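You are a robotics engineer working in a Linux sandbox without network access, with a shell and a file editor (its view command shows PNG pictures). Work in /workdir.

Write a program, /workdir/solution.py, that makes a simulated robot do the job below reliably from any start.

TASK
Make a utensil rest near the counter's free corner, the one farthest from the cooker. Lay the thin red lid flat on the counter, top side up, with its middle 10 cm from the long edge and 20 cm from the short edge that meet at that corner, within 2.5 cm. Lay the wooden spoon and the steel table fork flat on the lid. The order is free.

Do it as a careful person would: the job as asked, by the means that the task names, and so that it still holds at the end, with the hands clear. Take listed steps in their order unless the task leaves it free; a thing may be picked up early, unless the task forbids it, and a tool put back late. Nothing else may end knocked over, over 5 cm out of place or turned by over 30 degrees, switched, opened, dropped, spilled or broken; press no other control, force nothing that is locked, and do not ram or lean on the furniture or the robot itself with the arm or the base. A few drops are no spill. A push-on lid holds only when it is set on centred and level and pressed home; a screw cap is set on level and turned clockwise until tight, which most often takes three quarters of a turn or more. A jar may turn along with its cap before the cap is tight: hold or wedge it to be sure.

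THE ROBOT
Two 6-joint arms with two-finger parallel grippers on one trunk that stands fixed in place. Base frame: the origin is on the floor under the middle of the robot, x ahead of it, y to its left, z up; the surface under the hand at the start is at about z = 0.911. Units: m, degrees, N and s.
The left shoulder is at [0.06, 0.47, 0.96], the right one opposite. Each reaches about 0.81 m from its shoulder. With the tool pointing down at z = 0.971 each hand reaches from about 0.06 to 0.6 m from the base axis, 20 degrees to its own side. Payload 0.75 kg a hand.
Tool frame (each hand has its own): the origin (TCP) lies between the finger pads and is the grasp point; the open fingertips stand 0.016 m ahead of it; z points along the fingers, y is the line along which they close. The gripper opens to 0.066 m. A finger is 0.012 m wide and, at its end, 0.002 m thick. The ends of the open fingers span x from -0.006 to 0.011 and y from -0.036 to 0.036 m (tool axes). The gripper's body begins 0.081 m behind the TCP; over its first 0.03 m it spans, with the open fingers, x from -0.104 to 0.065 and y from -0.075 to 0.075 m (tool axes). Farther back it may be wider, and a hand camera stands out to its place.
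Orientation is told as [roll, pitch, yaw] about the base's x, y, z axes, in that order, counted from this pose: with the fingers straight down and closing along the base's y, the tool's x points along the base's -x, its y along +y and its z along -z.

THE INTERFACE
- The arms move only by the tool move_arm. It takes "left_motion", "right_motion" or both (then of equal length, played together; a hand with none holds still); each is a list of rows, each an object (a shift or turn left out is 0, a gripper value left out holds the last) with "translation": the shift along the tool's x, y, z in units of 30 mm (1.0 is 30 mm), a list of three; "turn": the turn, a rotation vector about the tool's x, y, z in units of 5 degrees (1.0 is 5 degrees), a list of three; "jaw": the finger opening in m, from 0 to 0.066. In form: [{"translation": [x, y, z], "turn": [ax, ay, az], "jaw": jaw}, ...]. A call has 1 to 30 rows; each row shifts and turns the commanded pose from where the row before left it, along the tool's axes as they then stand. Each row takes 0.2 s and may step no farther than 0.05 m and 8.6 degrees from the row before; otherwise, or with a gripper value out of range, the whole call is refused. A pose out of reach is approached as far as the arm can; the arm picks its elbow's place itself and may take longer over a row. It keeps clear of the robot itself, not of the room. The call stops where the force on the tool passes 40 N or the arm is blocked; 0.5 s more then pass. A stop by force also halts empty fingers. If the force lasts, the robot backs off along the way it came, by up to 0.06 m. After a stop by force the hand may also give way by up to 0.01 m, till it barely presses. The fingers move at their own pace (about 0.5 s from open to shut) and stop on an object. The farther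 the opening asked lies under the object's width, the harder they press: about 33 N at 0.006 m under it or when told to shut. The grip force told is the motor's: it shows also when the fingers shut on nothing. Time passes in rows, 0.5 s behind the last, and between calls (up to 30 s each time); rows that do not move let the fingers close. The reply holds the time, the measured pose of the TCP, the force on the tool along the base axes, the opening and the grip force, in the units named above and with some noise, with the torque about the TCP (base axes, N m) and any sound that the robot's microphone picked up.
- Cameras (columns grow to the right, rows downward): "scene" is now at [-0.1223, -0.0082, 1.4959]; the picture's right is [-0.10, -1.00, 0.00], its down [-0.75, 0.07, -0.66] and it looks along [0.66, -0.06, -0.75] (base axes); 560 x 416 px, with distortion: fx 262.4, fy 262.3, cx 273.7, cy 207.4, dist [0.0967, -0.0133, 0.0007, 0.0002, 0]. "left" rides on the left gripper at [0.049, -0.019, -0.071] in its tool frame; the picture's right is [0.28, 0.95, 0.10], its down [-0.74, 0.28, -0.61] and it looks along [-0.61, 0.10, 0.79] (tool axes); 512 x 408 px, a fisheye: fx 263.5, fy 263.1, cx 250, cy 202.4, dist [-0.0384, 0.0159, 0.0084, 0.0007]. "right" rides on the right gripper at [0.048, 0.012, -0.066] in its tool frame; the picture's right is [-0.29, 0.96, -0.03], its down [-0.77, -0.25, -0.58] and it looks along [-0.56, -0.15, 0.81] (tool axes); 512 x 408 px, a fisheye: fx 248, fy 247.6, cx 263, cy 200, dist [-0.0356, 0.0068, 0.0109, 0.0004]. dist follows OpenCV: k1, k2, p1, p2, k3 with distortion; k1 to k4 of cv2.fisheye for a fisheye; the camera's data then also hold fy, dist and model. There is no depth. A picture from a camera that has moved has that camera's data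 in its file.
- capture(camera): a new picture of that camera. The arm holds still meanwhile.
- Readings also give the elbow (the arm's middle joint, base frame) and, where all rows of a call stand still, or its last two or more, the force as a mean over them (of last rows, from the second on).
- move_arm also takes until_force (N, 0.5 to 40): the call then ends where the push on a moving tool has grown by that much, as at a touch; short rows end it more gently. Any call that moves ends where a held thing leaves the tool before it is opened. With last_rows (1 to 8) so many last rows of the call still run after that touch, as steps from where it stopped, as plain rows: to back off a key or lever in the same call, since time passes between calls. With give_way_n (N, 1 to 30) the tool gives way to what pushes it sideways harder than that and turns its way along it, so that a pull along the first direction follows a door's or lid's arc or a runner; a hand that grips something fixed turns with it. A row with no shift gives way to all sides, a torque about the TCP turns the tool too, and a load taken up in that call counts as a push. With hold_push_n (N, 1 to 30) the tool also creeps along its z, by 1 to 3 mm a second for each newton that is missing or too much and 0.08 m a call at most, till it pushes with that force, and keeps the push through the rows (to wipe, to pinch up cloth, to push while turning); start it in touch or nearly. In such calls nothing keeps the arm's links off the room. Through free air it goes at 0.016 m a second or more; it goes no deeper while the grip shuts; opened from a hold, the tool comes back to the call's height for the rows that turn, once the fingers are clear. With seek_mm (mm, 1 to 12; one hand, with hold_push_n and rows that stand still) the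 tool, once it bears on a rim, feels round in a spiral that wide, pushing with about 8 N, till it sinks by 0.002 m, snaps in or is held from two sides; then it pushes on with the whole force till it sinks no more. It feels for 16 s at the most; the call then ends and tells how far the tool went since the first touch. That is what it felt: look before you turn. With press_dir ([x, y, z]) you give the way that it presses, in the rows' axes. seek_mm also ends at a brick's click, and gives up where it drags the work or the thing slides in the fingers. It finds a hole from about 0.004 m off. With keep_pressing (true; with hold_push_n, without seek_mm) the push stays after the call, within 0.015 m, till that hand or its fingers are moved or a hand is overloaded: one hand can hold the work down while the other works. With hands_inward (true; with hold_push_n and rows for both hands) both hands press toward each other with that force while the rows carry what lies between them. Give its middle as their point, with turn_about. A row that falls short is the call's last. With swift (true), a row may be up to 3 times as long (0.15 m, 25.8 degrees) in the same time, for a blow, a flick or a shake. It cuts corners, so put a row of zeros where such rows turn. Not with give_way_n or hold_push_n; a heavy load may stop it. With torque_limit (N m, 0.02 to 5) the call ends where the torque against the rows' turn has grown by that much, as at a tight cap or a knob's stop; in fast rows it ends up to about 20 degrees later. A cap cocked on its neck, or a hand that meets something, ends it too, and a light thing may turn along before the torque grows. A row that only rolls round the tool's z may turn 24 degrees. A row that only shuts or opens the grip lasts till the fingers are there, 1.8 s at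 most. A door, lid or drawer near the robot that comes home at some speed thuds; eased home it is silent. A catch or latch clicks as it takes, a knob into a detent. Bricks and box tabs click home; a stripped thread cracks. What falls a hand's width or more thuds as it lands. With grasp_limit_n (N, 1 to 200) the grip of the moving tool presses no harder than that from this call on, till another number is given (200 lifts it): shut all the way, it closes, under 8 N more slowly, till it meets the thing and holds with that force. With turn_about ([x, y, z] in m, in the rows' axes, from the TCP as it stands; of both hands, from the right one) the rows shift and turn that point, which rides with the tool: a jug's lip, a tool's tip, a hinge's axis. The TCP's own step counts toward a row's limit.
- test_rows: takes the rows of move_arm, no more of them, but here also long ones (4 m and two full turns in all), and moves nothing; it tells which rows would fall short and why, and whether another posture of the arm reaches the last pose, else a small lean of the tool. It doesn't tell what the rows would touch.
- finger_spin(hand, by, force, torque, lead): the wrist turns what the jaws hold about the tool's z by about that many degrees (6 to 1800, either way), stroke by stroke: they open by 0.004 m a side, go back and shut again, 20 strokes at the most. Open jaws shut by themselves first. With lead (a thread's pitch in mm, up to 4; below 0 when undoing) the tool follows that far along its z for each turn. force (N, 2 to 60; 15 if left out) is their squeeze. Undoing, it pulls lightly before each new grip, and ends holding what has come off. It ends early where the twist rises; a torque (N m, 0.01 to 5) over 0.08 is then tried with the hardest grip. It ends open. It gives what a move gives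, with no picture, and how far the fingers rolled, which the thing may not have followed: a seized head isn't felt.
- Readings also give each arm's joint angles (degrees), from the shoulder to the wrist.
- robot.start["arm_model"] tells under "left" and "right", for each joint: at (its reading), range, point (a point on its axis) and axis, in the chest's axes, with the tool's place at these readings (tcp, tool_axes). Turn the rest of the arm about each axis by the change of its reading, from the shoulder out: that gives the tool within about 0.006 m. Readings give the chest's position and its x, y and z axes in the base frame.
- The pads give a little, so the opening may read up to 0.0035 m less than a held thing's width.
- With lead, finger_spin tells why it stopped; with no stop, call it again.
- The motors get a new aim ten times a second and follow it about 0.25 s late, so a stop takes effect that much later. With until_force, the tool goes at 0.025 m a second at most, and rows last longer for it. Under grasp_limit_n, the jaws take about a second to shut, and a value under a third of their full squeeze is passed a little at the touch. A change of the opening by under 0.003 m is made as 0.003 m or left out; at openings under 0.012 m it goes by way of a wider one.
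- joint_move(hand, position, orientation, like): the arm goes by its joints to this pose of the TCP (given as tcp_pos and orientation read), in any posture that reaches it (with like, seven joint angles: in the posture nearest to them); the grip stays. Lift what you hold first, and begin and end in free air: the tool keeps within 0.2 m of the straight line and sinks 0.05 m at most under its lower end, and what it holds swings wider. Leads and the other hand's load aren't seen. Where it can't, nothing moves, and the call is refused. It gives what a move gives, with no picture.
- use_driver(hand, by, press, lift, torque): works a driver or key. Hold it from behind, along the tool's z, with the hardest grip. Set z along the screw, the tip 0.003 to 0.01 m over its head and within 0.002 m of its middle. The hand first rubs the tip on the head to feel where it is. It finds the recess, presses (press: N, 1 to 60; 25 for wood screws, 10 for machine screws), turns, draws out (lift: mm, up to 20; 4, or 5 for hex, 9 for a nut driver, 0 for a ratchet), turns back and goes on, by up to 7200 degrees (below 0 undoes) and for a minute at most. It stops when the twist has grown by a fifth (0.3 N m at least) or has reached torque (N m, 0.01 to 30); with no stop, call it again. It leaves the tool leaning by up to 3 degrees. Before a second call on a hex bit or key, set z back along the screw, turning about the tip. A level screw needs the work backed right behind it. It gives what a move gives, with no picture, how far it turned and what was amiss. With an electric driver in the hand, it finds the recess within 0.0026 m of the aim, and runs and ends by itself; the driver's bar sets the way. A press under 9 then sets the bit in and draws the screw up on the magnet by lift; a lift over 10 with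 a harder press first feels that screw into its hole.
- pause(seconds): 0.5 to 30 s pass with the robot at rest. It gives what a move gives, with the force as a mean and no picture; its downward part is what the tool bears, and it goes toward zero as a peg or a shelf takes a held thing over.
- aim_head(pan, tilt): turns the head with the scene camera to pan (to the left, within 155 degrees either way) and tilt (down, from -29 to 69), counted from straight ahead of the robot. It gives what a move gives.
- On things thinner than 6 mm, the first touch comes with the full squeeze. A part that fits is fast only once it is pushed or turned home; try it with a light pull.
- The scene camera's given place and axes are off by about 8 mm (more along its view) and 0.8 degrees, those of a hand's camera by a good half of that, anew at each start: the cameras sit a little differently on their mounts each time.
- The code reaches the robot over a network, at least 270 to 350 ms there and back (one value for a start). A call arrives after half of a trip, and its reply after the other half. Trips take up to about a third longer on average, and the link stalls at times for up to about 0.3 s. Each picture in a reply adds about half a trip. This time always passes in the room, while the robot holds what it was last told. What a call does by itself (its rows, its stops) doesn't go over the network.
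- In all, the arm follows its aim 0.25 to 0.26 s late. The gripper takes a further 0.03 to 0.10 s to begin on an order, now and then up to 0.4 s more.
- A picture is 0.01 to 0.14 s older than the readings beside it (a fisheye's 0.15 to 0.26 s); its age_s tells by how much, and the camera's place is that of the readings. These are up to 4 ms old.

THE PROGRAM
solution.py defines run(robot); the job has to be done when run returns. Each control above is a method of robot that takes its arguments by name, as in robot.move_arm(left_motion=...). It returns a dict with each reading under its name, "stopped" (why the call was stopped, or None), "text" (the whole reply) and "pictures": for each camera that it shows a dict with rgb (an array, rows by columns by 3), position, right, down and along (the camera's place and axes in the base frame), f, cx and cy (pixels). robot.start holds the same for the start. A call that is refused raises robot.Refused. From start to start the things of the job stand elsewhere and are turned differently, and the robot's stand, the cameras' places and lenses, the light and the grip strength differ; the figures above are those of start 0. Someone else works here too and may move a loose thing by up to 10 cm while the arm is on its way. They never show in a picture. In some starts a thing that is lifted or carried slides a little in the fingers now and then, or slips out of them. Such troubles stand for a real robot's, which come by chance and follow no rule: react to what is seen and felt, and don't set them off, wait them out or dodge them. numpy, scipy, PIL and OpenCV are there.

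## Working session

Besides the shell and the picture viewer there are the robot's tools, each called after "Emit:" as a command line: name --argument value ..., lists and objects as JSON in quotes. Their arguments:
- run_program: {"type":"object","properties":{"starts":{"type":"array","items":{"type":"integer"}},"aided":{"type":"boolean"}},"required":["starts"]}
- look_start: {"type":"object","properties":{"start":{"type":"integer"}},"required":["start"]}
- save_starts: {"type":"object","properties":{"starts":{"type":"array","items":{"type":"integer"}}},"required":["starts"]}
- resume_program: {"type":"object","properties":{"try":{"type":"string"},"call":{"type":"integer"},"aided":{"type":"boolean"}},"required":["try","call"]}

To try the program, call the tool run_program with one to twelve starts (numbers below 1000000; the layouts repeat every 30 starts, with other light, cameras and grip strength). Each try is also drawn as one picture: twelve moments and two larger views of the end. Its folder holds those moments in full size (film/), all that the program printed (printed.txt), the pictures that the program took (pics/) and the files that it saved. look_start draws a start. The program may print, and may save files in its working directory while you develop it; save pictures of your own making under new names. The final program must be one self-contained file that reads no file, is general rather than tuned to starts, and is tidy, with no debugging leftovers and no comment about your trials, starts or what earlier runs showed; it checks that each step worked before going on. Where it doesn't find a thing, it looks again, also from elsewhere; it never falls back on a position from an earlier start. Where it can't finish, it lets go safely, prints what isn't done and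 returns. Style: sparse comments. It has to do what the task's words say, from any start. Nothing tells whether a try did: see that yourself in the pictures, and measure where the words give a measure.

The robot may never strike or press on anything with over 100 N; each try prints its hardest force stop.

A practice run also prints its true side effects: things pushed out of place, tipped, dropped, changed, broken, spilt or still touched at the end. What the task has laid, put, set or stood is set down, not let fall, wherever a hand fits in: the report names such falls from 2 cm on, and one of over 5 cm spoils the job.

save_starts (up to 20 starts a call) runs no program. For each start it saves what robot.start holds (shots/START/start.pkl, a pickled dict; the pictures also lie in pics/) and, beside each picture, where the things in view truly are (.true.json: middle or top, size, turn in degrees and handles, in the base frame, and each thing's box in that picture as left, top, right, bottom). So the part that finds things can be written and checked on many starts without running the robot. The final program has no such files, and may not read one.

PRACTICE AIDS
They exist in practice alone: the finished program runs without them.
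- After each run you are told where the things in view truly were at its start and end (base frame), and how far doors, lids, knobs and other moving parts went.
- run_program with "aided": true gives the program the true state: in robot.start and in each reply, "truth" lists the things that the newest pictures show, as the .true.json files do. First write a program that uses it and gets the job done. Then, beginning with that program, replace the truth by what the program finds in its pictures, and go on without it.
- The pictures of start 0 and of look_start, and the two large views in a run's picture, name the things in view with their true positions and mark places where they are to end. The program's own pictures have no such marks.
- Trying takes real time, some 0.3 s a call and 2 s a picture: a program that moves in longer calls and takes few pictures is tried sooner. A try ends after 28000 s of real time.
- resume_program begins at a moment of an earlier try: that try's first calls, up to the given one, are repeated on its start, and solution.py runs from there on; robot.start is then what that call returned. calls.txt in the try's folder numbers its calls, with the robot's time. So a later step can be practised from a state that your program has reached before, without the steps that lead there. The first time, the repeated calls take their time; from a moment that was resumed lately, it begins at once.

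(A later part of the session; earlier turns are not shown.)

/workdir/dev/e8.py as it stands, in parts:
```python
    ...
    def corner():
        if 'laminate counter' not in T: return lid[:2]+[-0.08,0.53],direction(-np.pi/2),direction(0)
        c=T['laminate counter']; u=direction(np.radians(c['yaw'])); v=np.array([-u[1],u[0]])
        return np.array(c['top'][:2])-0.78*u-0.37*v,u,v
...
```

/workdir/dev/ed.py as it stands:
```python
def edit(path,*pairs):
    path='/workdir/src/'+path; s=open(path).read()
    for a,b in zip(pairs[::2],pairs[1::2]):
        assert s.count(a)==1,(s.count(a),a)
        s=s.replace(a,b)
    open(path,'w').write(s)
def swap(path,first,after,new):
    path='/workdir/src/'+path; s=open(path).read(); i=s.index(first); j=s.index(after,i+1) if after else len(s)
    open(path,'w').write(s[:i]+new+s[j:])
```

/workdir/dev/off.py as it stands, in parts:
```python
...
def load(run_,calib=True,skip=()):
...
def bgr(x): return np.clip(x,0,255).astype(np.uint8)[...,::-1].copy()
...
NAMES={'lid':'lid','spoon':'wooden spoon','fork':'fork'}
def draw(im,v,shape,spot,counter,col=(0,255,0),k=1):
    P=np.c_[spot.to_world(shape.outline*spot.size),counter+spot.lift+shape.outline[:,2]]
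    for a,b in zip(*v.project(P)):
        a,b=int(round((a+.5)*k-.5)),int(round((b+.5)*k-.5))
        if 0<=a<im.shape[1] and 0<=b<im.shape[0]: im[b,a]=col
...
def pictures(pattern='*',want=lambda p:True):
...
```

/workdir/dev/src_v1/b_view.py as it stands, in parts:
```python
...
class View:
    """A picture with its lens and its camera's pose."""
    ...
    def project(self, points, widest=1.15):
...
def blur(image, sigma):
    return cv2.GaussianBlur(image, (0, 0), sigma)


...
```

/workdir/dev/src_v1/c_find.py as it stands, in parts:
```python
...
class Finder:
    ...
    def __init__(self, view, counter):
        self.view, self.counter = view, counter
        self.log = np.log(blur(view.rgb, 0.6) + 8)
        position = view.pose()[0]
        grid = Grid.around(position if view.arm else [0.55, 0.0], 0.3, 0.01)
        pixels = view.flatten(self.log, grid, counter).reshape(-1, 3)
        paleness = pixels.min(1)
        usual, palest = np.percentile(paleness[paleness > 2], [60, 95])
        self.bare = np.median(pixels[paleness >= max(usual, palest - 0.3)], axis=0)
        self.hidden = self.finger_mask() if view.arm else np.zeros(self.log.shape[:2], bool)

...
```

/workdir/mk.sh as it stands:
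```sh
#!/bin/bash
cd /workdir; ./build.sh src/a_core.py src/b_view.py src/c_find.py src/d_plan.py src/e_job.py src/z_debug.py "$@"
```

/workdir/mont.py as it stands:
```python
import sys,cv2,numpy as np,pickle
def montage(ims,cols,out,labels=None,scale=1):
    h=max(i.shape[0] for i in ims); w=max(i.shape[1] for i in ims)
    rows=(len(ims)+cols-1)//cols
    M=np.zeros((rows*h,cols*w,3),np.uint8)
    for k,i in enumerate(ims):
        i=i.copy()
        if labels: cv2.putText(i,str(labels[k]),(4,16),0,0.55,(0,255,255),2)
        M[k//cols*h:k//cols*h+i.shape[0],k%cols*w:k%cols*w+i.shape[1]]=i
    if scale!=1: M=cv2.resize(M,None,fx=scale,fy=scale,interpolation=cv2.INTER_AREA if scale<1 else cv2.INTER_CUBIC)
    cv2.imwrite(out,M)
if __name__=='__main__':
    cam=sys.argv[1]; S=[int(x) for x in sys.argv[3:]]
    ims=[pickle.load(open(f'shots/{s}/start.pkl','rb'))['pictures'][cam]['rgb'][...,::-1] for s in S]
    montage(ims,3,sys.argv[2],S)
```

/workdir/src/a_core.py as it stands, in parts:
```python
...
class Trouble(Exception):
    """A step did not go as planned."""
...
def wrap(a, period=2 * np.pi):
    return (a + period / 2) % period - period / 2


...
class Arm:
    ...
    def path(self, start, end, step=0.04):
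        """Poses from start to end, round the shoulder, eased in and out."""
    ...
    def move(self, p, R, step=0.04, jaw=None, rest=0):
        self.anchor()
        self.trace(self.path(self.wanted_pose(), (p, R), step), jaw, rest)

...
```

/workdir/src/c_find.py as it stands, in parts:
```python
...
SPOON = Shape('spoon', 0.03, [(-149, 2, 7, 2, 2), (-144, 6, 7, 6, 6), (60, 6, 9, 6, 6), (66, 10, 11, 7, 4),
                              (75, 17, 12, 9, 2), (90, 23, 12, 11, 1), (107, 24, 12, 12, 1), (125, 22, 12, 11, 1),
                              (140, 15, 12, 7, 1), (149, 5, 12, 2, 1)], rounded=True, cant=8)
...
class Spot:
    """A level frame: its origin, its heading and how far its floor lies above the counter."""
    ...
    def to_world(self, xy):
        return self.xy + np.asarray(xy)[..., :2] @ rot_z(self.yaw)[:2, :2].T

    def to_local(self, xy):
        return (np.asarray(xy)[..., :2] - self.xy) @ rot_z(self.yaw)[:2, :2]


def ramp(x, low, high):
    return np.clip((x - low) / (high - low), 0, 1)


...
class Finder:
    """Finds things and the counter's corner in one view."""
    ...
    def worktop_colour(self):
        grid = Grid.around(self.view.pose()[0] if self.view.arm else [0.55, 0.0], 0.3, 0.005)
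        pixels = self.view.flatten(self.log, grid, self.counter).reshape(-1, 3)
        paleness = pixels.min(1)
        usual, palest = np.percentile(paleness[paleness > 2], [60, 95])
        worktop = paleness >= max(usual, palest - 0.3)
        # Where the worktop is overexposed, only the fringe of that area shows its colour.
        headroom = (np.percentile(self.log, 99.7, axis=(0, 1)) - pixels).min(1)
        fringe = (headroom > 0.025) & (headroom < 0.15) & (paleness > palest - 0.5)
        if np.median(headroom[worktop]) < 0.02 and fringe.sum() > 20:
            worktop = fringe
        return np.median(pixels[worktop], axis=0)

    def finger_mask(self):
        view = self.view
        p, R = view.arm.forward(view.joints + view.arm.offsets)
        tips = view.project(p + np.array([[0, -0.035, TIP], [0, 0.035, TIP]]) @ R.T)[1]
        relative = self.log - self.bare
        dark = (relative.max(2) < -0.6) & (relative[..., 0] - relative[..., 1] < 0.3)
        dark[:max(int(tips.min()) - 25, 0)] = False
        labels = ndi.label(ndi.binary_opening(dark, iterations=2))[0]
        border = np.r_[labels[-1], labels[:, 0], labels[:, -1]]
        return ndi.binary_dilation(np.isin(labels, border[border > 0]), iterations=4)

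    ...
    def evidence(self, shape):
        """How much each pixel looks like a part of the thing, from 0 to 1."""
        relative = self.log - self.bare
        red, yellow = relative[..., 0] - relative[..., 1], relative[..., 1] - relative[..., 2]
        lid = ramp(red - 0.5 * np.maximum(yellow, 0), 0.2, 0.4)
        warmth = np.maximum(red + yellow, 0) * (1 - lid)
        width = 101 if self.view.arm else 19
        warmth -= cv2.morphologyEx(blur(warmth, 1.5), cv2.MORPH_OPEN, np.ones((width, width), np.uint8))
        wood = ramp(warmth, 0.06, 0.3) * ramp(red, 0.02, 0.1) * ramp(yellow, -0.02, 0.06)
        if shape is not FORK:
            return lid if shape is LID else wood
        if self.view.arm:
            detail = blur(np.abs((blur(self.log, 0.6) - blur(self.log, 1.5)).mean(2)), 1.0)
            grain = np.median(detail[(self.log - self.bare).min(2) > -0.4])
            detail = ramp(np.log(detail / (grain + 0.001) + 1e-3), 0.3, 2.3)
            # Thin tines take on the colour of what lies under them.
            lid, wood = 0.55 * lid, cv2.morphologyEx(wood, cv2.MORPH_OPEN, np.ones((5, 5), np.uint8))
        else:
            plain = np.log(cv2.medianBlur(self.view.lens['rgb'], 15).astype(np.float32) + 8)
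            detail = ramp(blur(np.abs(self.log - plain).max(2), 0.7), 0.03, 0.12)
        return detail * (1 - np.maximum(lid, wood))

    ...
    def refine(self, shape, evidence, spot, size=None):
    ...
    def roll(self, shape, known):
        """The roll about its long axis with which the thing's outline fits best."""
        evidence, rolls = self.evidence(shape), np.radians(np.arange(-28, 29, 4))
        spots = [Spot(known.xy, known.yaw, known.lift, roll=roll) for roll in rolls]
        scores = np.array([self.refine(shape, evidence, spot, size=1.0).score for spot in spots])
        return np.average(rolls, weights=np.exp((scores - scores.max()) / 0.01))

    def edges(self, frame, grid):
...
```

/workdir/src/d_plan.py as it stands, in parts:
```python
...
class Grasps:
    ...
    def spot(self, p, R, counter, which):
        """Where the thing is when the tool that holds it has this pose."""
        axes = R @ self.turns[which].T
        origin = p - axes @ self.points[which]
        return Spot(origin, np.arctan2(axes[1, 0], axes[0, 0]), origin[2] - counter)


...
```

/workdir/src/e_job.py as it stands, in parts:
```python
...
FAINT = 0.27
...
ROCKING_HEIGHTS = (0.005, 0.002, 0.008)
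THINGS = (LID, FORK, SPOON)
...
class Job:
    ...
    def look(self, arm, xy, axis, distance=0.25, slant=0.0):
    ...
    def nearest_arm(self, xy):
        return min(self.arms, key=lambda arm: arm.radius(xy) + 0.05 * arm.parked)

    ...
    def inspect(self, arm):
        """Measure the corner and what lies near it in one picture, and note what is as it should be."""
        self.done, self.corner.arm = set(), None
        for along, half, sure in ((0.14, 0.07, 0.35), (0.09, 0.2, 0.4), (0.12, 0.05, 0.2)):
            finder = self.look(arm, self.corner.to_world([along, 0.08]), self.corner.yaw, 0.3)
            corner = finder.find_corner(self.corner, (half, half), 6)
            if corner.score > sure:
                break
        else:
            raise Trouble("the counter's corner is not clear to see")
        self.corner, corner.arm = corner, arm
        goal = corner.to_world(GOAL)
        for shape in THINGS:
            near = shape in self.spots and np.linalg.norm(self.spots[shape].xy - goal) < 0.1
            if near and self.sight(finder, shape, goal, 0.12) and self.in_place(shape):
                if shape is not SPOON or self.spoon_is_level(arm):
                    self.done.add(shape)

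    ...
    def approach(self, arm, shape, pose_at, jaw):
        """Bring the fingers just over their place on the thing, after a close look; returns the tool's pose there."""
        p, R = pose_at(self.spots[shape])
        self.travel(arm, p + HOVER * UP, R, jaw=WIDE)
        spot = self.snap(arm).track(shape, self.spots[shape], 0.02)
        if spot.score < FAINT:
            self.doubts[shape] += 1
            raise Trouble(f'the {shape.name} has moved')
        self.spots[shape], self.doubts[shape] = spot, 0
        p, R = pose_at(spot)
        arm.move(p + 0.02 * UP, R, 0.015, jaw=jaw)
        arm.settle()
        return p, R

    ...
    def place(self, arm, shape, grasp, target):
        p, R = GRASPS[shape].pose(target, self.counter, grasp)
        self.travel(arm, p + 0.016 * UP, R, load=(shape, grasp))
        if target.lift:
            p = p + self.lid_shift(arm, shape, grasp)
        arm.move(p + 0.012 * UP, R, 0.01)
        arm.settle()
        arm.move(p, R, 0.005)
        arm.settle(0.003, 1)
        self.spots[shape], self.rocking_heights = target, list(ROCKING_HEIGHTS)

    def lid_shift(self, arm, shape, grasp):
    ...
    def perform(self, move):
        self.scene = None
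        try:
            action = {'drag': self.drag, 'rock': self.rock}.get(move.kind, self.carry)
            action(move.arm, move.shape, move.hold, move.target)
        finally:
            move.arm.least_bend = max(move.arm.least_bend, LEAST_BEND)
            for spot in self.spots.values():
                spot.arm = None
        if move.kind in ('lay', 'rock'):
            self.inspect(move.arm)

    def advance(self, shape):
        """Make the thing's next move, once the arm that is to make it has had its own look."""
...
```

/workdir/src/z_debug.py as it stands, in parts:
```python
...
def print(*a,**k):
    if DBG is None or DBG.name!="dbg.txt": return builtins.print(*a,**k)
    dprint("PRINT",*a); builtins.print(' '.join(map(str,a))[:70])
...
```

View /workdir/v/a.png

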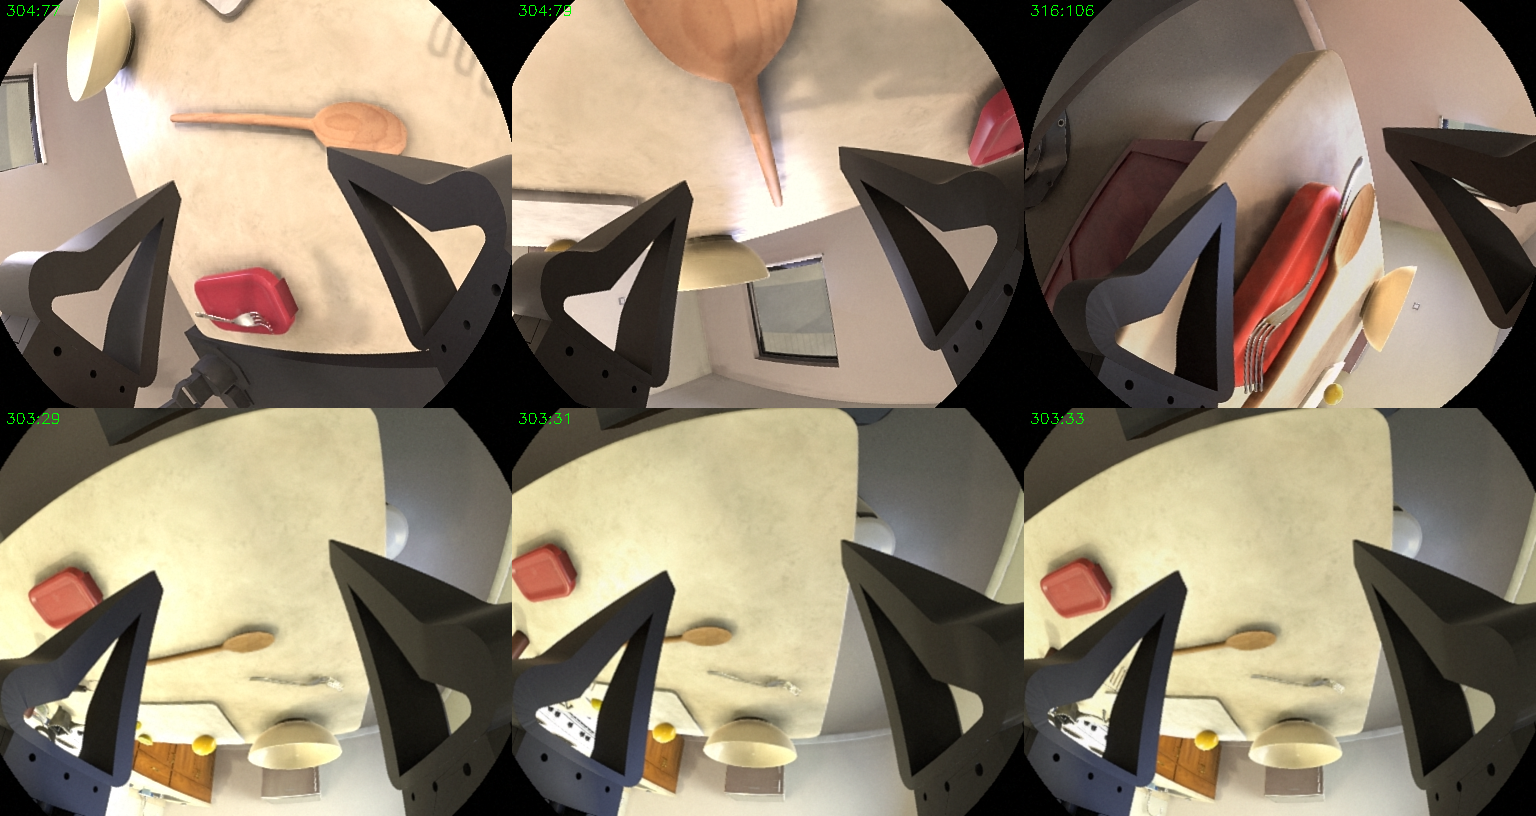

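```bash
cd /workdir && python3 dev/mkset.py; cat > dev/u8.py <<'E'
exec(open('/workdir/dev/off.py').read())
SH={s.name:s for s in THINGS}; ims=[]; lab=[]
for a in sys.argv[2:]:
  r,idx=a.split(':'); shape=SH[sys.argv[1]]
  for p,v,cal in pictures('*'+r,lambda p:str(p['i']) in idx.split(',')):
    f=Finder(v,cal.counter); e=f.evidence(shape); im=bgr(np.dstack([e,e,e+0.3*f.hidden])*255); raw=bgr(v.rgb)
    F=[x for x in p['finds'] if x[0]==shape.name]
    if F:
        x=max(F,key=lambda x:x[5][0][3]); xy,yaw,size,s=x[5][0]; k=f.refine(shape,e,Spot(xy,yaw,x[3]),size if x[1]=='track' else None); draw(im,v,shape,k,cal.counter,(0,0,255))
        u,w=v.project(np.c_[k.to_world([[0.1,0],[0.03,0],[-0.05,0]]),[cal.counter+k.lift+0.012]*3]); rel=(f.log-f.bare)[np.clip(w.astype(int),0,400),np.clip(u.astype(int),0,511)]
        print(a,p['i'],'%.2f>%.2f'%(s,k.score),'red',(rel[:,0]-rel[:,1]).round(2),'yellow',(rel[:,1]-rel[:,2]).round(2),'size',p['truth'].get(NAMES[shape.name],{}).get('size'),'z',round(cal.counter,4))
    ims+=[raw,im]; lab+=[f"{r}:{p['i']}",'']
montage(ims,4,'/workdir/v/a.png',lab,0.7)
E
python3 dev/u8.py spoon 304:77,79; python3 - <<'E'
import json,glob,numpy as np
S={}
for f in glob.glob('/workdir/shots/*/pics/000_scene.true.json'):
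    d=json.load(open(f)); d=d if isinstance(d,list) else d.get('things',d)
    for t in d:
        if t['name'] in('lid','fork','wooden spoon'): S.setdefault(t['name'],[]).append(t['size'])
for k,v in S.items(): print(k,len(v),np.min(v,0),np.max(v,0))
E
```

```text
304:77,79 77 0.49>0.50 red [0.21 0.13 0.17] yellow [0.14 0.12 0.07] size [0.299, 0.048, 0.016] z 0.9092
304:77,79 79 0.24>0.24 red [0.21 0.16 0.09] yellow [ 0.16  0.05 -0.06] size [0.299, 0.048, 0.016] z 0.9092
lid 159 [0.17  0.098 0.017] [0.17  0.098 0.017]
wooden spoon 159 [0.299 0.048 0.016] [0.299 0.048 0.016]
fork 159 [0.181 0.023 0.02 ] [0.21  0.027 0.023]
```

View /workdir/v/a.png

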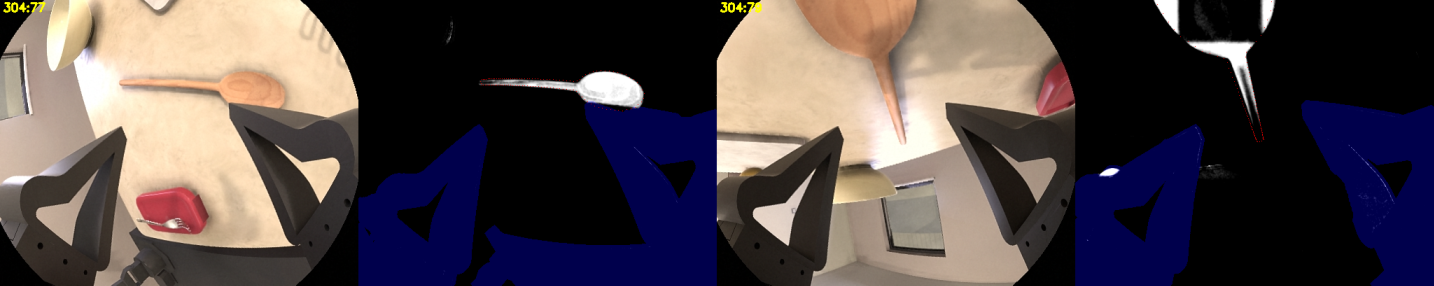

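```bash
cd /workdir && cat > dev/mkfinds.py <<'E'
exec(open('/workdir/dev/off.py').read())
out=[]; last={}; masks={}
runs=sorted(os.path.basename(f)[:-4] for f in glob.glob('dev/set/*.pkl'))
for r in runs: last[r[4:]]=r
for p,v,cal in pictures('*',lambda p:last[p['run'][4:]]==p['run']):
    hid=None
    if v.arm:
        m=masks.setdefault((p['run'],p['cam']),[])
        if p['gap']<0.06: hid=Finder(v,cal.counter).hidden
        else:
            if len(m)<6: m.append(Finder(v,cal.counter).hidden)
            hid=np.mean(m,0)>0.7
    best={}
    for name,kind,half,lift,_,top,c in p['finds']:
        t=p['truth'].get(NAMES[name]); xy,yaw,size,s=top[0]
        if kind=='track' and half!=0.02: continue
        if t: ok=np.linalg.norm(xy-t['centre'][:2])<0.045 and abs(wrap(yaw-np.radians(t['yaw']),np.pi if name=='lid' else 2*np.pi))<0.12 and (name=='lid' or bool(lift)==(t['centre'][2]>cal.counter+0.022))
        else: ok=s>0.33 or '1016' in p['run'] and s>0.25
        if ok and s>best.get(name,(0,))[0]: best[name]=(s,kind,lift,xy,yaw,size)
    if best or p['roll']: out.append((f"{p['run'][9:]}:{p['i']}",p['pic'],v.pose(),None if hid is None else np.packbits(hid),cal.counter,best,p['roll'],p['truth'].get('wooden spoon',{}).get('tilt'),p['gap']))
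pickle.dump(out,open('dev/finds.pkl','wb')); print(len(out))
E
python3 dev/mkfinds.py
cat >> dev/off.py <<'E'
def quick(pic,pose,hid,z):
    v=View(pic); v.pose=lambda:pose; v.arm=hid is not None; sh=pic['rgb'].shape[:2]
    Finder.finger_mask=lambda s:np.unpackbits(hid)[:sh[0]*sh[1]].reshape(sh)>0
    return Finder(v,z)
E
cat > dev/u9.py <<'E'
# scores of true sightings: u9.py shape [save]
exec(open('/workdir/dev/off.py').read())
from multiprocessing import Pool
cv2.setNumThreads(1)
name=sys.argv[1]; shape={s.name:s for s in THINGS}[name]
D=[d for d in pickle.load(open('dev/finds.pkl','rb')) if name in d[5]]
def one(n):
    tag,pic,pose,hid,z,best,_,_,gap=D[n]; f=quick(pic,pose,hid,z); s,kind,lift,xy,yaw,size=best[name]
    k=f.refine(shape,f.evidence(shape),Spot(xy,yaw,lift),size if kind=='track' else None)
    return 'scene' if hid is None else kind+' held'*(gap<0.06),tag,s,k.score
with Pool(2) as P: R=P.map(one,range(len(D)))
for kind in sorted({x[0] for x in R}):
    X=[x for x in R if x[0]==kind]
    print(kind,len(X),'old',np.percentile([x[2] for x in X],[0,5,50]).round(2),'new',np.percentile([x[3] for x in X],[0,5,50]).round(2))
    def few(o):
        seen=set(); return ' '.join([f'{x[1]} {x[2]:.2f}>{x[3]:.2f};' for x in o if x[1].split(':')[0] not in seen and not seen.add(x[1].split(':')[0])][:5])
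    print('  low',few(sorted(X,key=lambda x:x[3])),'\n  lost',few(sorted(X,key=lambda x:x[3]-x[2])))
E
python3 dev/u9.py spoon
python3 - <<'E'
exec(open('/workdir/dev/ed.py').read())
edit('c_find.py','''        relative = self.log - self.bare
        red, yellow =''','''        relative = self.log - self.bare
        # Glare from the window cools the colours of the worktop and of what lies on it.
        lit = np.float32((relative.mean(2) > -0.15) & (relative[..., 0] - relative[..., 2] < 0.05))
        around, width = (12, 151) if self.view.arm else (4, 19)
        relative -= blur(relative * lit[..., None], around) / (blur(lit, around)[..., None] + 0.1)
        red, yellow =''','''        width = 101 if self.view.arm else 19
        warmth -= cv2.morphologyEx(blur(warmth, 1.5), cv2.MORPH_OPEN, np.ones((width, width), np.uint8))
''','''        warmth -= cv2.morphologyEx(blur(warmth, 1.5), cv2.MORPH_OPEN, np.ones((width, width), np.uint8), borderValue=0)
''')
E
echo NEW; for s in spoon lid fork; do python3 dev/u9.py $s; done
```

```text
1387
find 276 old [0.25 0.31 0.83] new [0.26 0.42 0.85]
  low 98:293 0.26>0.26; 1016:136 0.29>0.29; 84:35 0.41>0.42; 1011:76 0.39>0.45; 148:92 0.49>0.49; 
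  lost 91:148 0.83>0.74; 99:119 0.92>0.89; 98:295 0.32>0.30; 94:168 0.93>0.91; 1006:155 0.76>0.74;
scene 76 old [0.44 0.6  0.74] new [0.37 0.6  0.77]
  low 141:10 0.44>0.37; 264:8 0.50>0.50; 84:8 0.50>0.56; 316:8 0.59>0.59; 303:8 0.60>0.60; 
  lost 141:10 0.44>0.37; 98:299 0.73>0.70; 128:8 0.84>0.82; 1003:8 0.87>0.86; 1019:8 0.83>0.82;
track 145 old [0.23 0.24 0.56] new [0.09 0.23 0.54]
  low 1015:72 0.52>0.09; 1011:81 0.45>0.10; 145:81 0.47>0.10; 304:108 0.23>0.23; 124:121 0.34>0.34; 
  lost 1011:69 0.77>0.20; 1015:72 0.52>0.09; 145:81 0.47>0.10; 121:360 0.60>0.55; 87:170 0.56>0.55;
NEW
find 276 old [0.25 0.31 0.83] new [0.26 0.42 0.85]
  low 98:293 0.26>0.26; 1016:136 0.29>0.34; 84:35 0.41>0.43; 1011:76 0.39>0.46; 148:92 0.49>0.50; 
  lost 148:52 0.72>0.64; 91:148 0.83>0.75; 99:119 0.92>0.88; 124:101 0.73>0.70; 98:295 0.32>0.29;
scene 76 old [0.44 0.6  0.74] new [0.48 0.6  0.77]
  low 141:10 0.44>0.48; 264:8 0.50>0.50; 316:8 0.59>0.53; 84:8 0.50>0.57; 303:8 0.60>0.60; 
  lost 316:8 0.59>0.53; 98:299 0.73>0.69; 128:8 0.84>0.81; 121:8 0.78>0.76; 1018:8 0.88>0.87;
track 145 old [0.23 0.24 0.56] new [0.09 0.34 0.58]
  low 1015:72 0.52>0.09; 1011:81 0.45>0.10; 145:81 0.47>0.10; 124:121 0.34>0.34; 135:170 0.34>0.34; 
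  lost 1011:69 0.77>0.20; 1015:72 0.52>0.09; 145:81 0.47>0.10; 132:67 0.60>0.54; 121:360 0.60>0.55;
find 376 old [0.38 0.49 0.72] new [0.43 0.49 0.72]
  low 203:71 0.43>0.43; 105:48 0.38>0.45; 1013:70 0.44>0.45; 132:80 0.46>0.45; 1000:75 0.45>0.45; 
  lost 98:276 0.75>0.72; 1019:32 0.71>0.69; 1017:32 0.69>0.67; 147:93 0.71>0.69; 105:121 0.69>0.67;
scene 62 old [0.44 0.68 0.9 ] new [0.42 0.72 0.92]
  low 141:10 0.44>0.42; 1009:8 0.63>0.63; 303:8 0.68>0.68; 79:8 0.68>0.72; 91:8 0.75>0.75; 
  lost 1003:8 0.84>0.78; 98:8 0.90>0.87; 264:8 0.94>0.92; 141:10 0.44>0.42; 126:8 0.87>0.86;
track 96 old [0.27 0.31 0.62] new [0.27 0.34 0.62]
  low 105:144 0.27>0.27; 94:23 0.45>0.46; 61:41 0.45>0.47; 87:21 0.48>0.52; 1006:50 0.52>0.52; 
  lost 1005:71 0.73>0.70; 308:32 0.64>0.63; 148:78 0.60>0.59; 316:52 0.55>0.54; 105:82 0.31>0.31;
track held 128 old [0.29 0.33 0.4 ] new [0.24 0.3  0.41]
  low 91:141 0.31>0.24; 98:89 0.29>0.25; 1012:75 0.35>0.29; 94:211 0.36>0.29; 1001:88 0.33>0.29; 
  lost 94:211 0.36>0.29; 91:141 0.31>0.24; 127:121 0.37>0.30; 1012:75 0.35>0.29; 1011:97 0.36>0.30;
find 381 old [0.12 0.29 0.61] new [0.15 0.44 0.62]
  low 129:74 0.15>0.15; 68:76 0.17>0.18; 94:62 0.25>0.25; 299:38 0.46>0.31; 1012:17 0.36>0.36; 
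  lost 88:82 0.69>0.42; 299:38 0.46>0.31; 61:91 0.79>0.63; 94:79 0.50>0.35; 64:74 0.72>0.58;
scene 31 old [0.5  0.53 0.64] new [0.5  0.52 0.64]
  low 1002:8 0.50>0.50; 128:8 0.53>0.51; 1017:8 0.53>0.53; 1011:8 0.53>0.54; 1006:8 0.56>0.56; 
  lost 128:8 0.53>0.51; 1013:8 0.68>0.66; 1009:8 0.84>0.82; 1001:8 0.61>0.60; 148:8 0.70>0.69;
track 94 old [0.3  0.41 0.66] new [0.05 0.12 0.66]
  low 147:56 0.53>0.05; 1018:78 0.34>0.05; 135:39 0.40>0.05; 1007:40 0.54>0.07; 127:88 0.57>0.08; 
  lost 127:88 0.57>0.08; 147:56 0.53>0.05; 1007:40 0.54>0.07; 1019:51 0.50>0.14; 303:57 0.49>0.15;
```

```bash
cd /workdir && cat > dev/u10.py <<'E'
exec(open('/workdir/dev/off.py').read())
from multiprocessing import Pool
cv2.setNumThreads(1)
D=[d for d in pickle.load(open('dev/finds.pkl','rb')) if d[6]]
def one(n):
    tag,pic,pose,hid,z,_,(xy,yaw,lift,size,_),tilt,gap=D[n]; f=quick(pic,pose,hid,z); s=Spot(xy,yaw,lift,size)
    d=s.to_local(pose[0])-[0.1,0]; h=pose[0][2]-z-lift-0.01
    return tag,np.degrees(np.arctan(d/h)),np.degrees(f.roll(SPOON,s)),tilt
with Pool(2) as P: R=P.map(one,range(len(D)))
print(' | '.join(f'{t} {a[0]:.0f},{a[1]:.0f} {r:.0f}/{"?" if x is None else x}' for t,a,r,x in sorted(R,key=lambda r:abs(r[1][1]))))
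E
python3 dev/u10.py
```

```text
121:65 11,-43 -3/0 | 99:171 -0,-46 -3/1 | 1002:107 11,-47 -2/? | 124:129 -2,47 2/1 | 1006:184 9,47 -15/? | 1001:96 -4,-47 -16/? | 1007:98 2,-47 -19/? | 124:119 -1,47 -14/14 | 289:104 -6,47 -14/14 | 1006:211 6,47 2/? | 127:139 -11,47 3/1 | 123:130 -6,47 2/1 | 123:185 -6,47 3/1 | 137:81 -3,-47 -17/14 | 1001:107 -5,-47 -16/? | 123:163 -5,47 3/1 | 123:120 -6,47 -14/14 | 123:152 -5,47 3/1 | 123:174 -5,47 -14/14 | 123:196 -5,47 -13/14 | 1014:86 -8,47 4/? | 299:81 8,-47 -18/14 | 289:114 -6,47 2/1 | 1001:118 -4,-47 -2/? | 299:91 9,-47 -2/1 | 308:142 7,47 4/1 | 135:168 3,47 -13/14 | 135:178 2,47 4/1 | 264:90 -7,47 3/0 | 1006:201 7,47 -14/? | 148:163 -5,-47 -2/1 | 94:219 -16,-47 -1/1 | 1007:108 2,-48 -3/? | 123:100 -5,48 -14/14 | 1009:87 1,48 -13/? | 123:110 -6,48 3/1 | 123:141 -5,48 -14/14 | 127:129 -10,48 -14/14 | 1009:97 2,48 1/? | 91:150 -7,48 -14/15 | 1005:142 -4,48 4/? | 1011:105 -3,48 3/? | 123:89 -6,48 2/1 | 1004:72 -10,48 3/? | 1012:83 2,48 -14/? | 137:91 -2,-48 -2/1 | 1015:96 -10,48 -14/? | 1015:106 -11,48 0/? | 1008:100 4,-48 -2/? | 121:132 -5,-48 -4/1 | 121:307 -3,-48 -3/1 | 283:89 8,-48 -3/1 | 121:116 -5,-48 -19/14 | 121:358 -3,-48 -18/14 | 145:105 6,-48 -19/14 | 121:323 -4,-48 -19/14 | 121:378 -3,-48 -3/1 | 145:115 7,-48 -3/1 | 121:394 -3,-48 -19/14 | 203:73 -7,48 1/1 | 121:169 -4,-48 -3/1 | 121:291 -4,-48 -19/14 | 1017:92 -3,-48 -3/? | 317:81 3,-48 -3/1 | 121:240 -4,-48 -3/1 | 121:413 -4,-49 -3/1 | 1013:82 -13,49 2/? | 1012:93 1,49 3/? | 121:342 -3,-49 -3/1 | 121:275 -4,-49 -3/1 | 121:100 -4,-49 -3/1 | 121:205 -5,-49 -3/1 | 303:99 -4,49 3/1 | 1013:72 -13,49 -14/? | 121:185 -5,-49 -18/14 | 121:82 -4,-49 -19/14 | 121:149 -5,-49 -19/14 | 1000:77 -9,-49 -4/? | 121:221 -4,-49 -19/14 | 121:256 -4,-49 -19/14 | 141:113 3,49 2/1 | 1019:92 12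,-49 -3/? | 306:107 -11,49 -13/14 | 128:166 5,-52 -4/1 | 129:129 7,-55 -4/1 | 308:130 -7,55 -12/14 | 126:99 -5,55 -13/14 | 290:133 5,-55 -3/1 | 147:112 6,-56 -2/1 | 132:82 4,-56 -2/1 | 126:109 -6,56 1/1 | 1018:120 5,-56 -22/? | 1018:130 6,-56 -4/? | 140:83 9,-56 -3/1 | 306:117 -5,57 4/1 | 1003:74 -0,-58 -2/? | 308:123 -10,59 -13/14 | 1006:138 -29,64 -13/? | 1006:176 -25,65 -13/? | 1006:157 -27,65 -13/? | 1006:122 -31,65 -12/? | 316:106 -48,71 -3/14
```

```bash
cd /workdir && cp src/c_find.py dev/c_find_new.py && cp dev/c_find_old.py src/c_find.py && python3 dev/u9.py fork | head -3; cp dev/c_find_new.py src/c_find.py; python3 dev/u8.py spoon 1016:136 023_start98:293 019_start84:35 1011:76 304:79 264:8
```

```text
find 381 old [0.12 0.29 0.61] new [0.15 0.44 0.62]
  low 129:74 0.15>0.15; 68:76 0.17>0.18; 94:62 0.25>0.25; 299:38 0.46>0.31; 1012:17 0.36>0.36; 
  lost 88:82 0.69>0.42; 299:38 0.46>0.31; 61:91 0.79>0.63; 94:79 0.50>0.35; 64:74 0.72>0.58;
1016:136 136 0.29>0.34 red [0.26 0.22 0.25] yellow [0.46 0.38 0.44] size None z 0.9049
023_start98:293 293 0.26>0.26 red [0.01 0.02 0.02] yellow [0.   0.01 0.  ] size [0.299, 0.048, 0.016] z 0.9052
1011:76 76 0.39>0.46 red [0.17 0.13 0.11] yellow [0.35 0.29 0.24] size None z 0.9177
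304:79 79 0.24>0.62 red [0.21 0.16 0.09] yellow [ 0.16  0.05 -0.06] size [0.299, 0.048, 0.016] z 0.9092
264:8 8 0.50>0.50 red [0.11 0.08 0.11] yellow [0.14 0.11 0.17] size [0.299, 0.048, 0.016] z 0.9246
```

View /workdir/v/a.png

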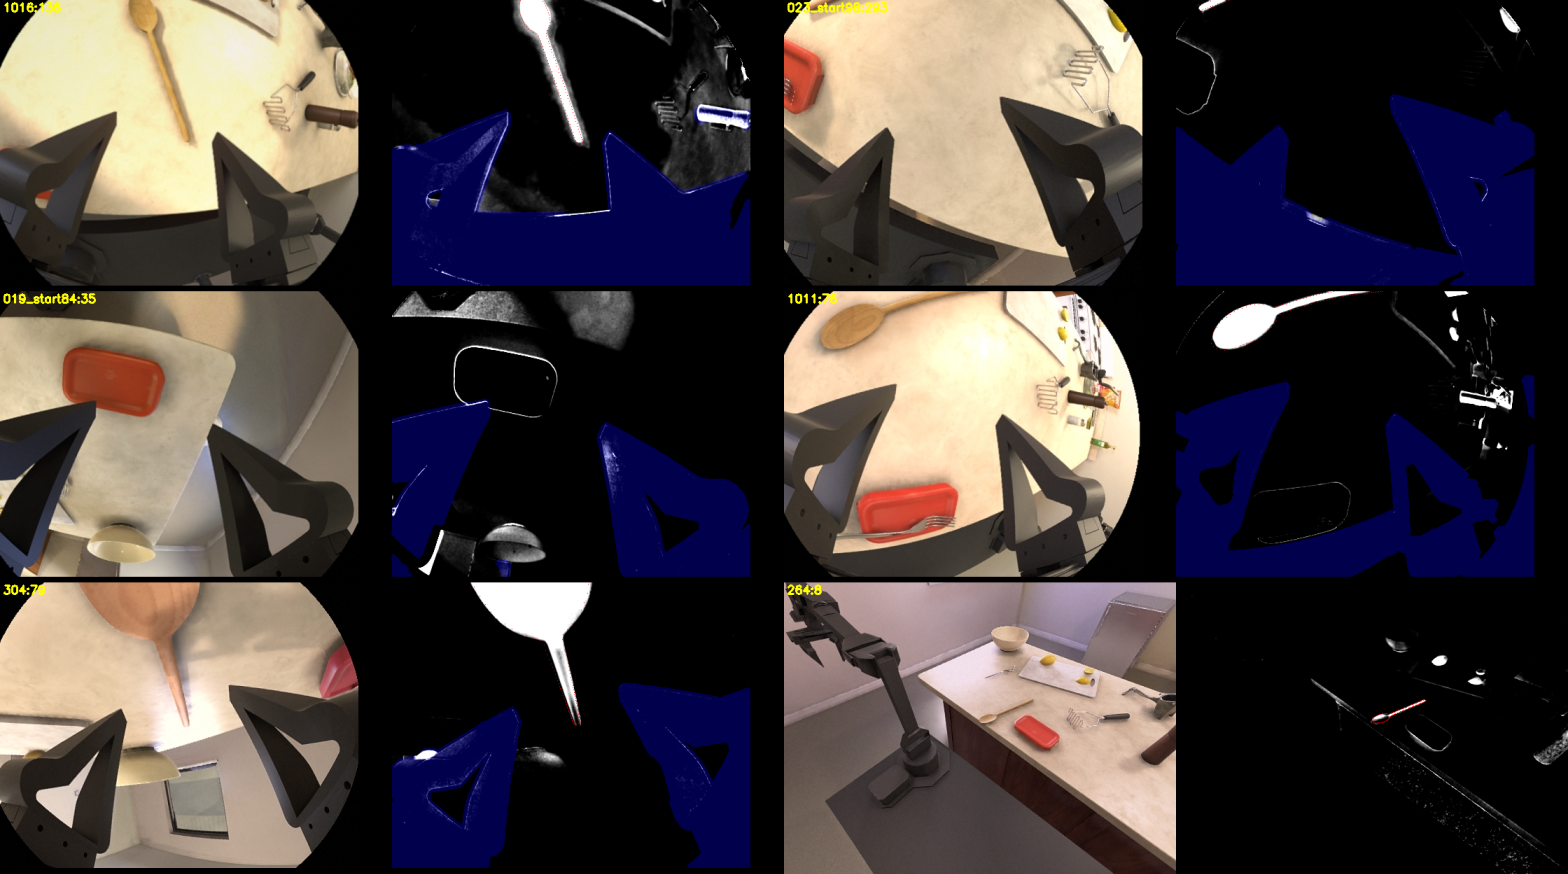

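```bash
cd /workdir && cat > dev/u11.py <<'E'
exec(open('/workdir/dev/off.py').read())
for p,v,cal in pictures('032_start1016',lambda p:p['i'] in(78,81,89,92,100,136,147)):
    f=Finder(v,cal.counter); x=[x for x in p['finds'] if x[0]=='spoon'][0]; xy,yaw,size,s=x[5][0]
    print(p['i'],(np.exp(f.bare)-8).round(),(np.exp(np.percentile(f.log,99.7,axis=(0,1)))-8).round(),'%.2f>%.2f'%(s,f.refine(SPOON,f.evidence(SPOON),Spot(xy,yaw)).score))
E
python3 dev/u11.py
```

```text
78 [235. 209. 163.] [255. 255. 253.] 0.29>0.70
81 [246. 239. 190.] [255. 255. 231.] 0.29>0.39
89 [233. 228. 181.] [241. 235. 226.] 0.35>0.40
92 [242. 220. 179.] [255. 255. 238.] 0.21>0.48
100 [236. 209. 164.] [255. 255. 254.] 0.27>0.67
136 [245. 240. 192.] [254. 249. 222.] 0.29>0.34
147 [241. 222. 187.] [255. 255. 234.] 0.27>0.36
```

```bash
cd /workdir && python3 - <<'E'
exec(open('/workdir/dev/ed.py').read())
edit('c_find.py','''        wood = ramp(warmth, 0.06, 0.3) * ramp(red, 0.02, 0.1) * ramp(yellow, -0.02, 0.06)
''','''        # Against an overexposed worktop shadows look warm too, though less so than the wood beside them.
        peak = ndi.maximum_filter(ndi.minimum_filter(warmth, 5), 2 * around)
        wood = ramp(warmth, np.maximum(0.06, 0.6 * peak - 0.12), np.maximum(0.3, 0.8 * peak))
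        wood *= ramp(red, 0.02, 0.1) * ramp(yellow, -0.02, 0.06)
''')
E
python3 dev/u11.py; python3 dev/u9.py spoon; cp src/c_find.py dev/c_find_fringe.py;  python3 - <<'E'
exec(open('/workdir/dev/ed.py').read())
swap('c_find.py','        worktop = paleness >=','    def finger_mask','''        return np.median(pixels[paleness >= max(usual, palest - 0.3)], axis=0)

''')
edit('c_find.py','0.3, 0.005)','0.3, 0.01)')
E
echo NO FRINGE; python3 dev/u11.py; python3 dev/u9.py spoon;  python3 dev/u9.py fork | head -6
```

```text
78 [235. 209. 163.] [255. 255. 253.] 0.29>0.91
81 [246. 239. 190.] [255. 255. 231.] 0.29>0.77
89 [233. 228. 181.] [241. 235. 226.] 0.35>0.89
92 [242. 220. 179.] [255. 255. 238.] 0.21>0.82
100 [236. 209. 164.] [255. 255. 254.] 0.27>0.90
136 [245. 240. 192.] [254. 249. 222.] 0.29>0.81
147 [241. 222. 187.] [255. 255. 234.] 0.27>0.82
find 276 old [0.25 0.31 0.83] new [0.26 0.56 0.84]
  low 98:293 0.26>0.26; 84:35 0.41>0.43; 1011:76 0.39>0.46; 148:113 0.55>0.47; 141:87 0.51>0.50; 
  lost 1006:136 0.77>0.60; 148:35 0.68>0.57; 1015:79 0.79>0.69; 1003:54 0.91>0.81; 283:72 0.88>0.77;
scene 76 old [0.44 0.6  0.74] new [0.48 0.6  0.77]
  low 141:10 0.44>0.48; 264:8 0.50>0.50; 316:8 0.59>0.53; 84:8 0.50>0.57; 303:8 0.60>0.60; 
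  lost 316:8 0.59>0.53; 1013:8 0.89>0.84; 128:8 0.84>0.80; 1015:8 0.91>0.87; 98:299 0.73>0.69;
track 145 old [0.23 0.24 0.56] new [0.09 0.33 0.54]
  low 1015:72 0.52>0.09; 1011:81 0.45>0.10; 145:81 0.47>0.10; 148:148 0.37>0.26; 299:83 0.37>0.33; 
  lost 1011:69 0.77>0.20; 1015:72 0.52>0.09; 145:81 0.47>0.10; 148:54 0.51>0.34; 1006:140 0.54>0.38;
NO FRINGE
78 [255. 254. 203.] [255. 255. 253.] 0.29>0.90
81 [254. 249. 200.] [255. 255. 231.] 0.29>0.76
89 [233. 228. 181.] [241. 235. 226.] 0.35>0.89
92 [255. 255. 206.] [255. 255. 238.] 0.21>0.81
100 [255. 255. 204.] [255. 255. 254.] 0.27>0.89
136 [244. 240. 192.] [254. 249. 222.] 0.29>0.81
147 [255. 253. 203.] [255. 255. 234.] 0.27>0.82
find 276 old [0.25 0.31 0.83] new [0.26 0.57 0.84]
  low 98:293 0.26>0.26; 84:35 0.41>0.43; 148:146 0.50>0.44; 1011:76 0.39>0.46; 141:87 0.51>0.50; 
  lost 1006:174 0.76>0.58; 148:35 0.68>0.57; 1015:79 0.79>0.69; 1003:54 0.91>0.81; 283:72 0.88>0.78;
scene 76 old [0.44 0.6  0.74] new [0.45 0.63 0.77]
  low 141:10 0.44>0.45; 264:8 0.50>0.50; 84:8 0.50>0.57; 303:8 0.60>0.60; 316:8 0.59>0.64; 
  lost 98:299 0.73>0.68; 1013:8 0.89>0.84; 128:8 0.84>0.80; 1015:8 0.91>0.87; 1016:185 0.70>0.66;
track 145 old [0.23 0.24 0.56] new [0.09 0.33 0.54]
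  low 1015:72 0.52>0.09; 1011:81 0.45>0.10; 145:81 0.47>0.10; 148:148 0.37>0.26; 299:83 0.37>0.33; 
  lost 1011:69 0.77>0.20; 1015:72 0.52>0.09; 145:81 0.47>0.10; 148:54 0.51>0.34; 1006:140 0.54>0.38;
find 381 old [0.12 0.29 0.61] new [0.15 0.44 0.61]
  low 129:74 0.15>0.15; 68:76 0.17>0.18; 94:62 0.25>0.25; 299:38 0.46>0.31; 1012:17 0.36>0.36; 
  lost 88:82 0.69>0.42; 61:91 0.79>0.61; 299:38 0.46>0.31; 94:79 0.50>0.35; 64:74 0.72>0.58;
scene 31 old [0.5  0.53 0.64] new [0.5  0.52 0.65]
  low 1002:8 0.50>0.50; 128:8 0.53>0.51; 1017:8 0.53>0.53; 1011:8 0.53>0.54; 1006:8 0.56>0.56; 
  lost 128:8 0.53>0.51; 1013:8 0.68>0.66; 1009:8 0.84>0.82; 1001:8 0.61>0.60; 1004:8 0.74>0.73;
```

```bash
cd /workdir && python3 - <<'E'
exec(open('/workdir/dev/ed.py').read())
edit('c_find.py','''        peak = ndi.maximum_filter(ndi.minimum_filter(warmth, 5), 2 * around)
        wood = ramp(warmth, np.maximum(0.06, 0.6 * peak - 0.12), np.maximum(0.3, 0.8 * peak))
        wood *= ramp(red, 0.02, 0.1) * ramp(yellow, -0.02, 0.06)
''','''        warmth -= 0.13 * ramp(ndi.maximum_filter(ndi.minimum_filter(warmth, 5), 2 * around), 0.35, 0.6)
        wood = ramp(warmth, 0.06, 0.3) * ramp(red, 0.02, 0.1) * ramp(yellow, -0.02, 0.06)
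''')
E
python3 dev/u11.py | awk '{printf "%s ", $NF}'; echo; python3 dev/u9.py spoon; python3 dev/u10.py | tr '|' '\n' | awk '{split($2,a,","); split($3,b,"/"); k=(a[2]>0?"+":"-") " " (b[2]=="?"?"?":(b[2]>7?"askew":"level")); v[k]=v[k] " " b[1]} END{for(k in v) print k, v[k]}'
```

```text
0.29>0.77 0.29>0.68 0.35>0.82 0.21>0.66 0.27>0.74 0.29>0.73 0.27>0.70 
find 276 old [0.25 0.31 0.83] new [0.26 0.58 0.84]
  low 98:293 0.26>0.26; 84:35 0.41>0.43; 1011:76 0.39>0.44; 148:146 0.50>0.45; 141:87 0.51>0.50; 
  lost 1006:136 0.77>0.67; 128:149 0.88>0.80; 1015:79 0.79>0.73; 283:72 0.88>0.81; 1001:79 0.87>0.81;
scene 76 old [0.44 0.6  0.74] new [0.45 0.63 0.77]
  low 141:10 0.44>0.45; 264:8 0.50>0.50; 84:8 0.50>0.57; 303:8 0.60>0.60; 316:8 0.59>0.64; 
  lost 98:299 0.73>0.68; 1013:8 0.89>0.85; 128:8 0.84>0.81; 148:8 0.72>0.69; 1016:185 0.70>0.68;
track 145 old [0.23 0.24 0.56] new [0.09 0.34 0.56]
  low 1015:72 0.52>0.09; 1011:81 0.45>0.10; 145:81 0.47>0.10; 289:106 0.34>0.33; 135:170 0.34>0.33; 
  lost 1011:69 0.77>0.20; 1015:72 0.52>0.09; 145:81 0.47>0.10; 1006:106 0.80>0.72; 135:132 0.52>0.46;
+ askew  -12 -13 -12 -12 -11 -12 -12 -12 -12 -13 -12 -11 -13 -11 -0
- askew  -19 -19 -19 -19 -20 -20 -20 -19 -19 -19 -19 -19 -20
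+ level  4 4 4 4 4 4 3 5 5 4 4 4 4 4 3 2 5
- ?  -4 -18 -19 -18 -3 -4 -4 -3 -4 -4 -23 -6 -4
- level  -5 -4 -3 -4 -2 -3 -4 -4 -4 -4 -5 -4 -4 -3 -4 -4 -4 -4 -4 -5 -5 -4 -3 -3 -4
+ ?  -13 3 5 -13 -12 2 5 4 4 -12 -12 2 4 4 -13 -11 -11 -11 -11
```

```bash
cd /workdir && python3 - <<'E'
exec(open('/workdir/dev/ed.py').read())
edit('c_find.py','''        return np.average(rolls, weights=np.exp((scores - scores.max()) / 0.01))
''','''        # The evidence ends a little inside the outline, which alone reads as a roll away from the camera.
        bias = np.radians(3.7) * np.sign(known.to_local(self.view.pose()[0])[1])
        return np.average(rolls, weights=np.exp((scores - scores.max()) / 0.01)) - bias
''')
edit('e_job.py','''        for along, half, sure in ((0.14, 0.07, 0.35), (0.09, 0.2, 0.4), (0.12, 0.05, 0.2)):
            finder = self.look(arm, self.corner.to_world([along, 0.08]), self.corner.yaw, 0.3)
''','''        for aim, half, sure in (((0.14, 0.075), 0.07, 0.35), ((0.1, 0.04), 0.2, 0.4), ((0.12, 0.055), 0.05, 0.2)):
            finder = self.look(arm, self.corner.to_world(aim), self.corner.yaw, 0.3)
''','''        if move.kind in ('lay', 'rock'):
            self.inspect(move.arm)
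''','''        if move.kind in ('lay', 'rock'):
            last = self.done | {move.shape} == set(THINGS)
            self.inspect(self.nearest_arm(self.corner.xy) if last else move.arm)
''','''        if spot.score < FAINT:
            self.doubts[shape] += 1
            raise Trouble(f'the {shape.name} has moved')
        self.spots[shape], self.doubts[shape] = spot, 0
        p, R = pose_at(spot)
''','''        self.doubts[shape] += 1
        if spot.score > FAINT:
            self.spots[shape], self.doubts[shape] = spot, 0
        elif self.doubts[shape] < 3:
            raise Trouble(f'the {shape.name} has moved')
        p, R = pose_at(self.spots[shape])
''','''        self.spots[shape], self.rocking_heights = target, list(ROCKING_HEIGHTS)
''','''        self.spots[shape], self.doubts[shape], self.rocking_heights = target, 0, list(ROCKING_HEIGHTS)
''')
E
./mk.sh; awk 'length>120' src/[a-e]*.py
```

```text
1578 solution.py
```

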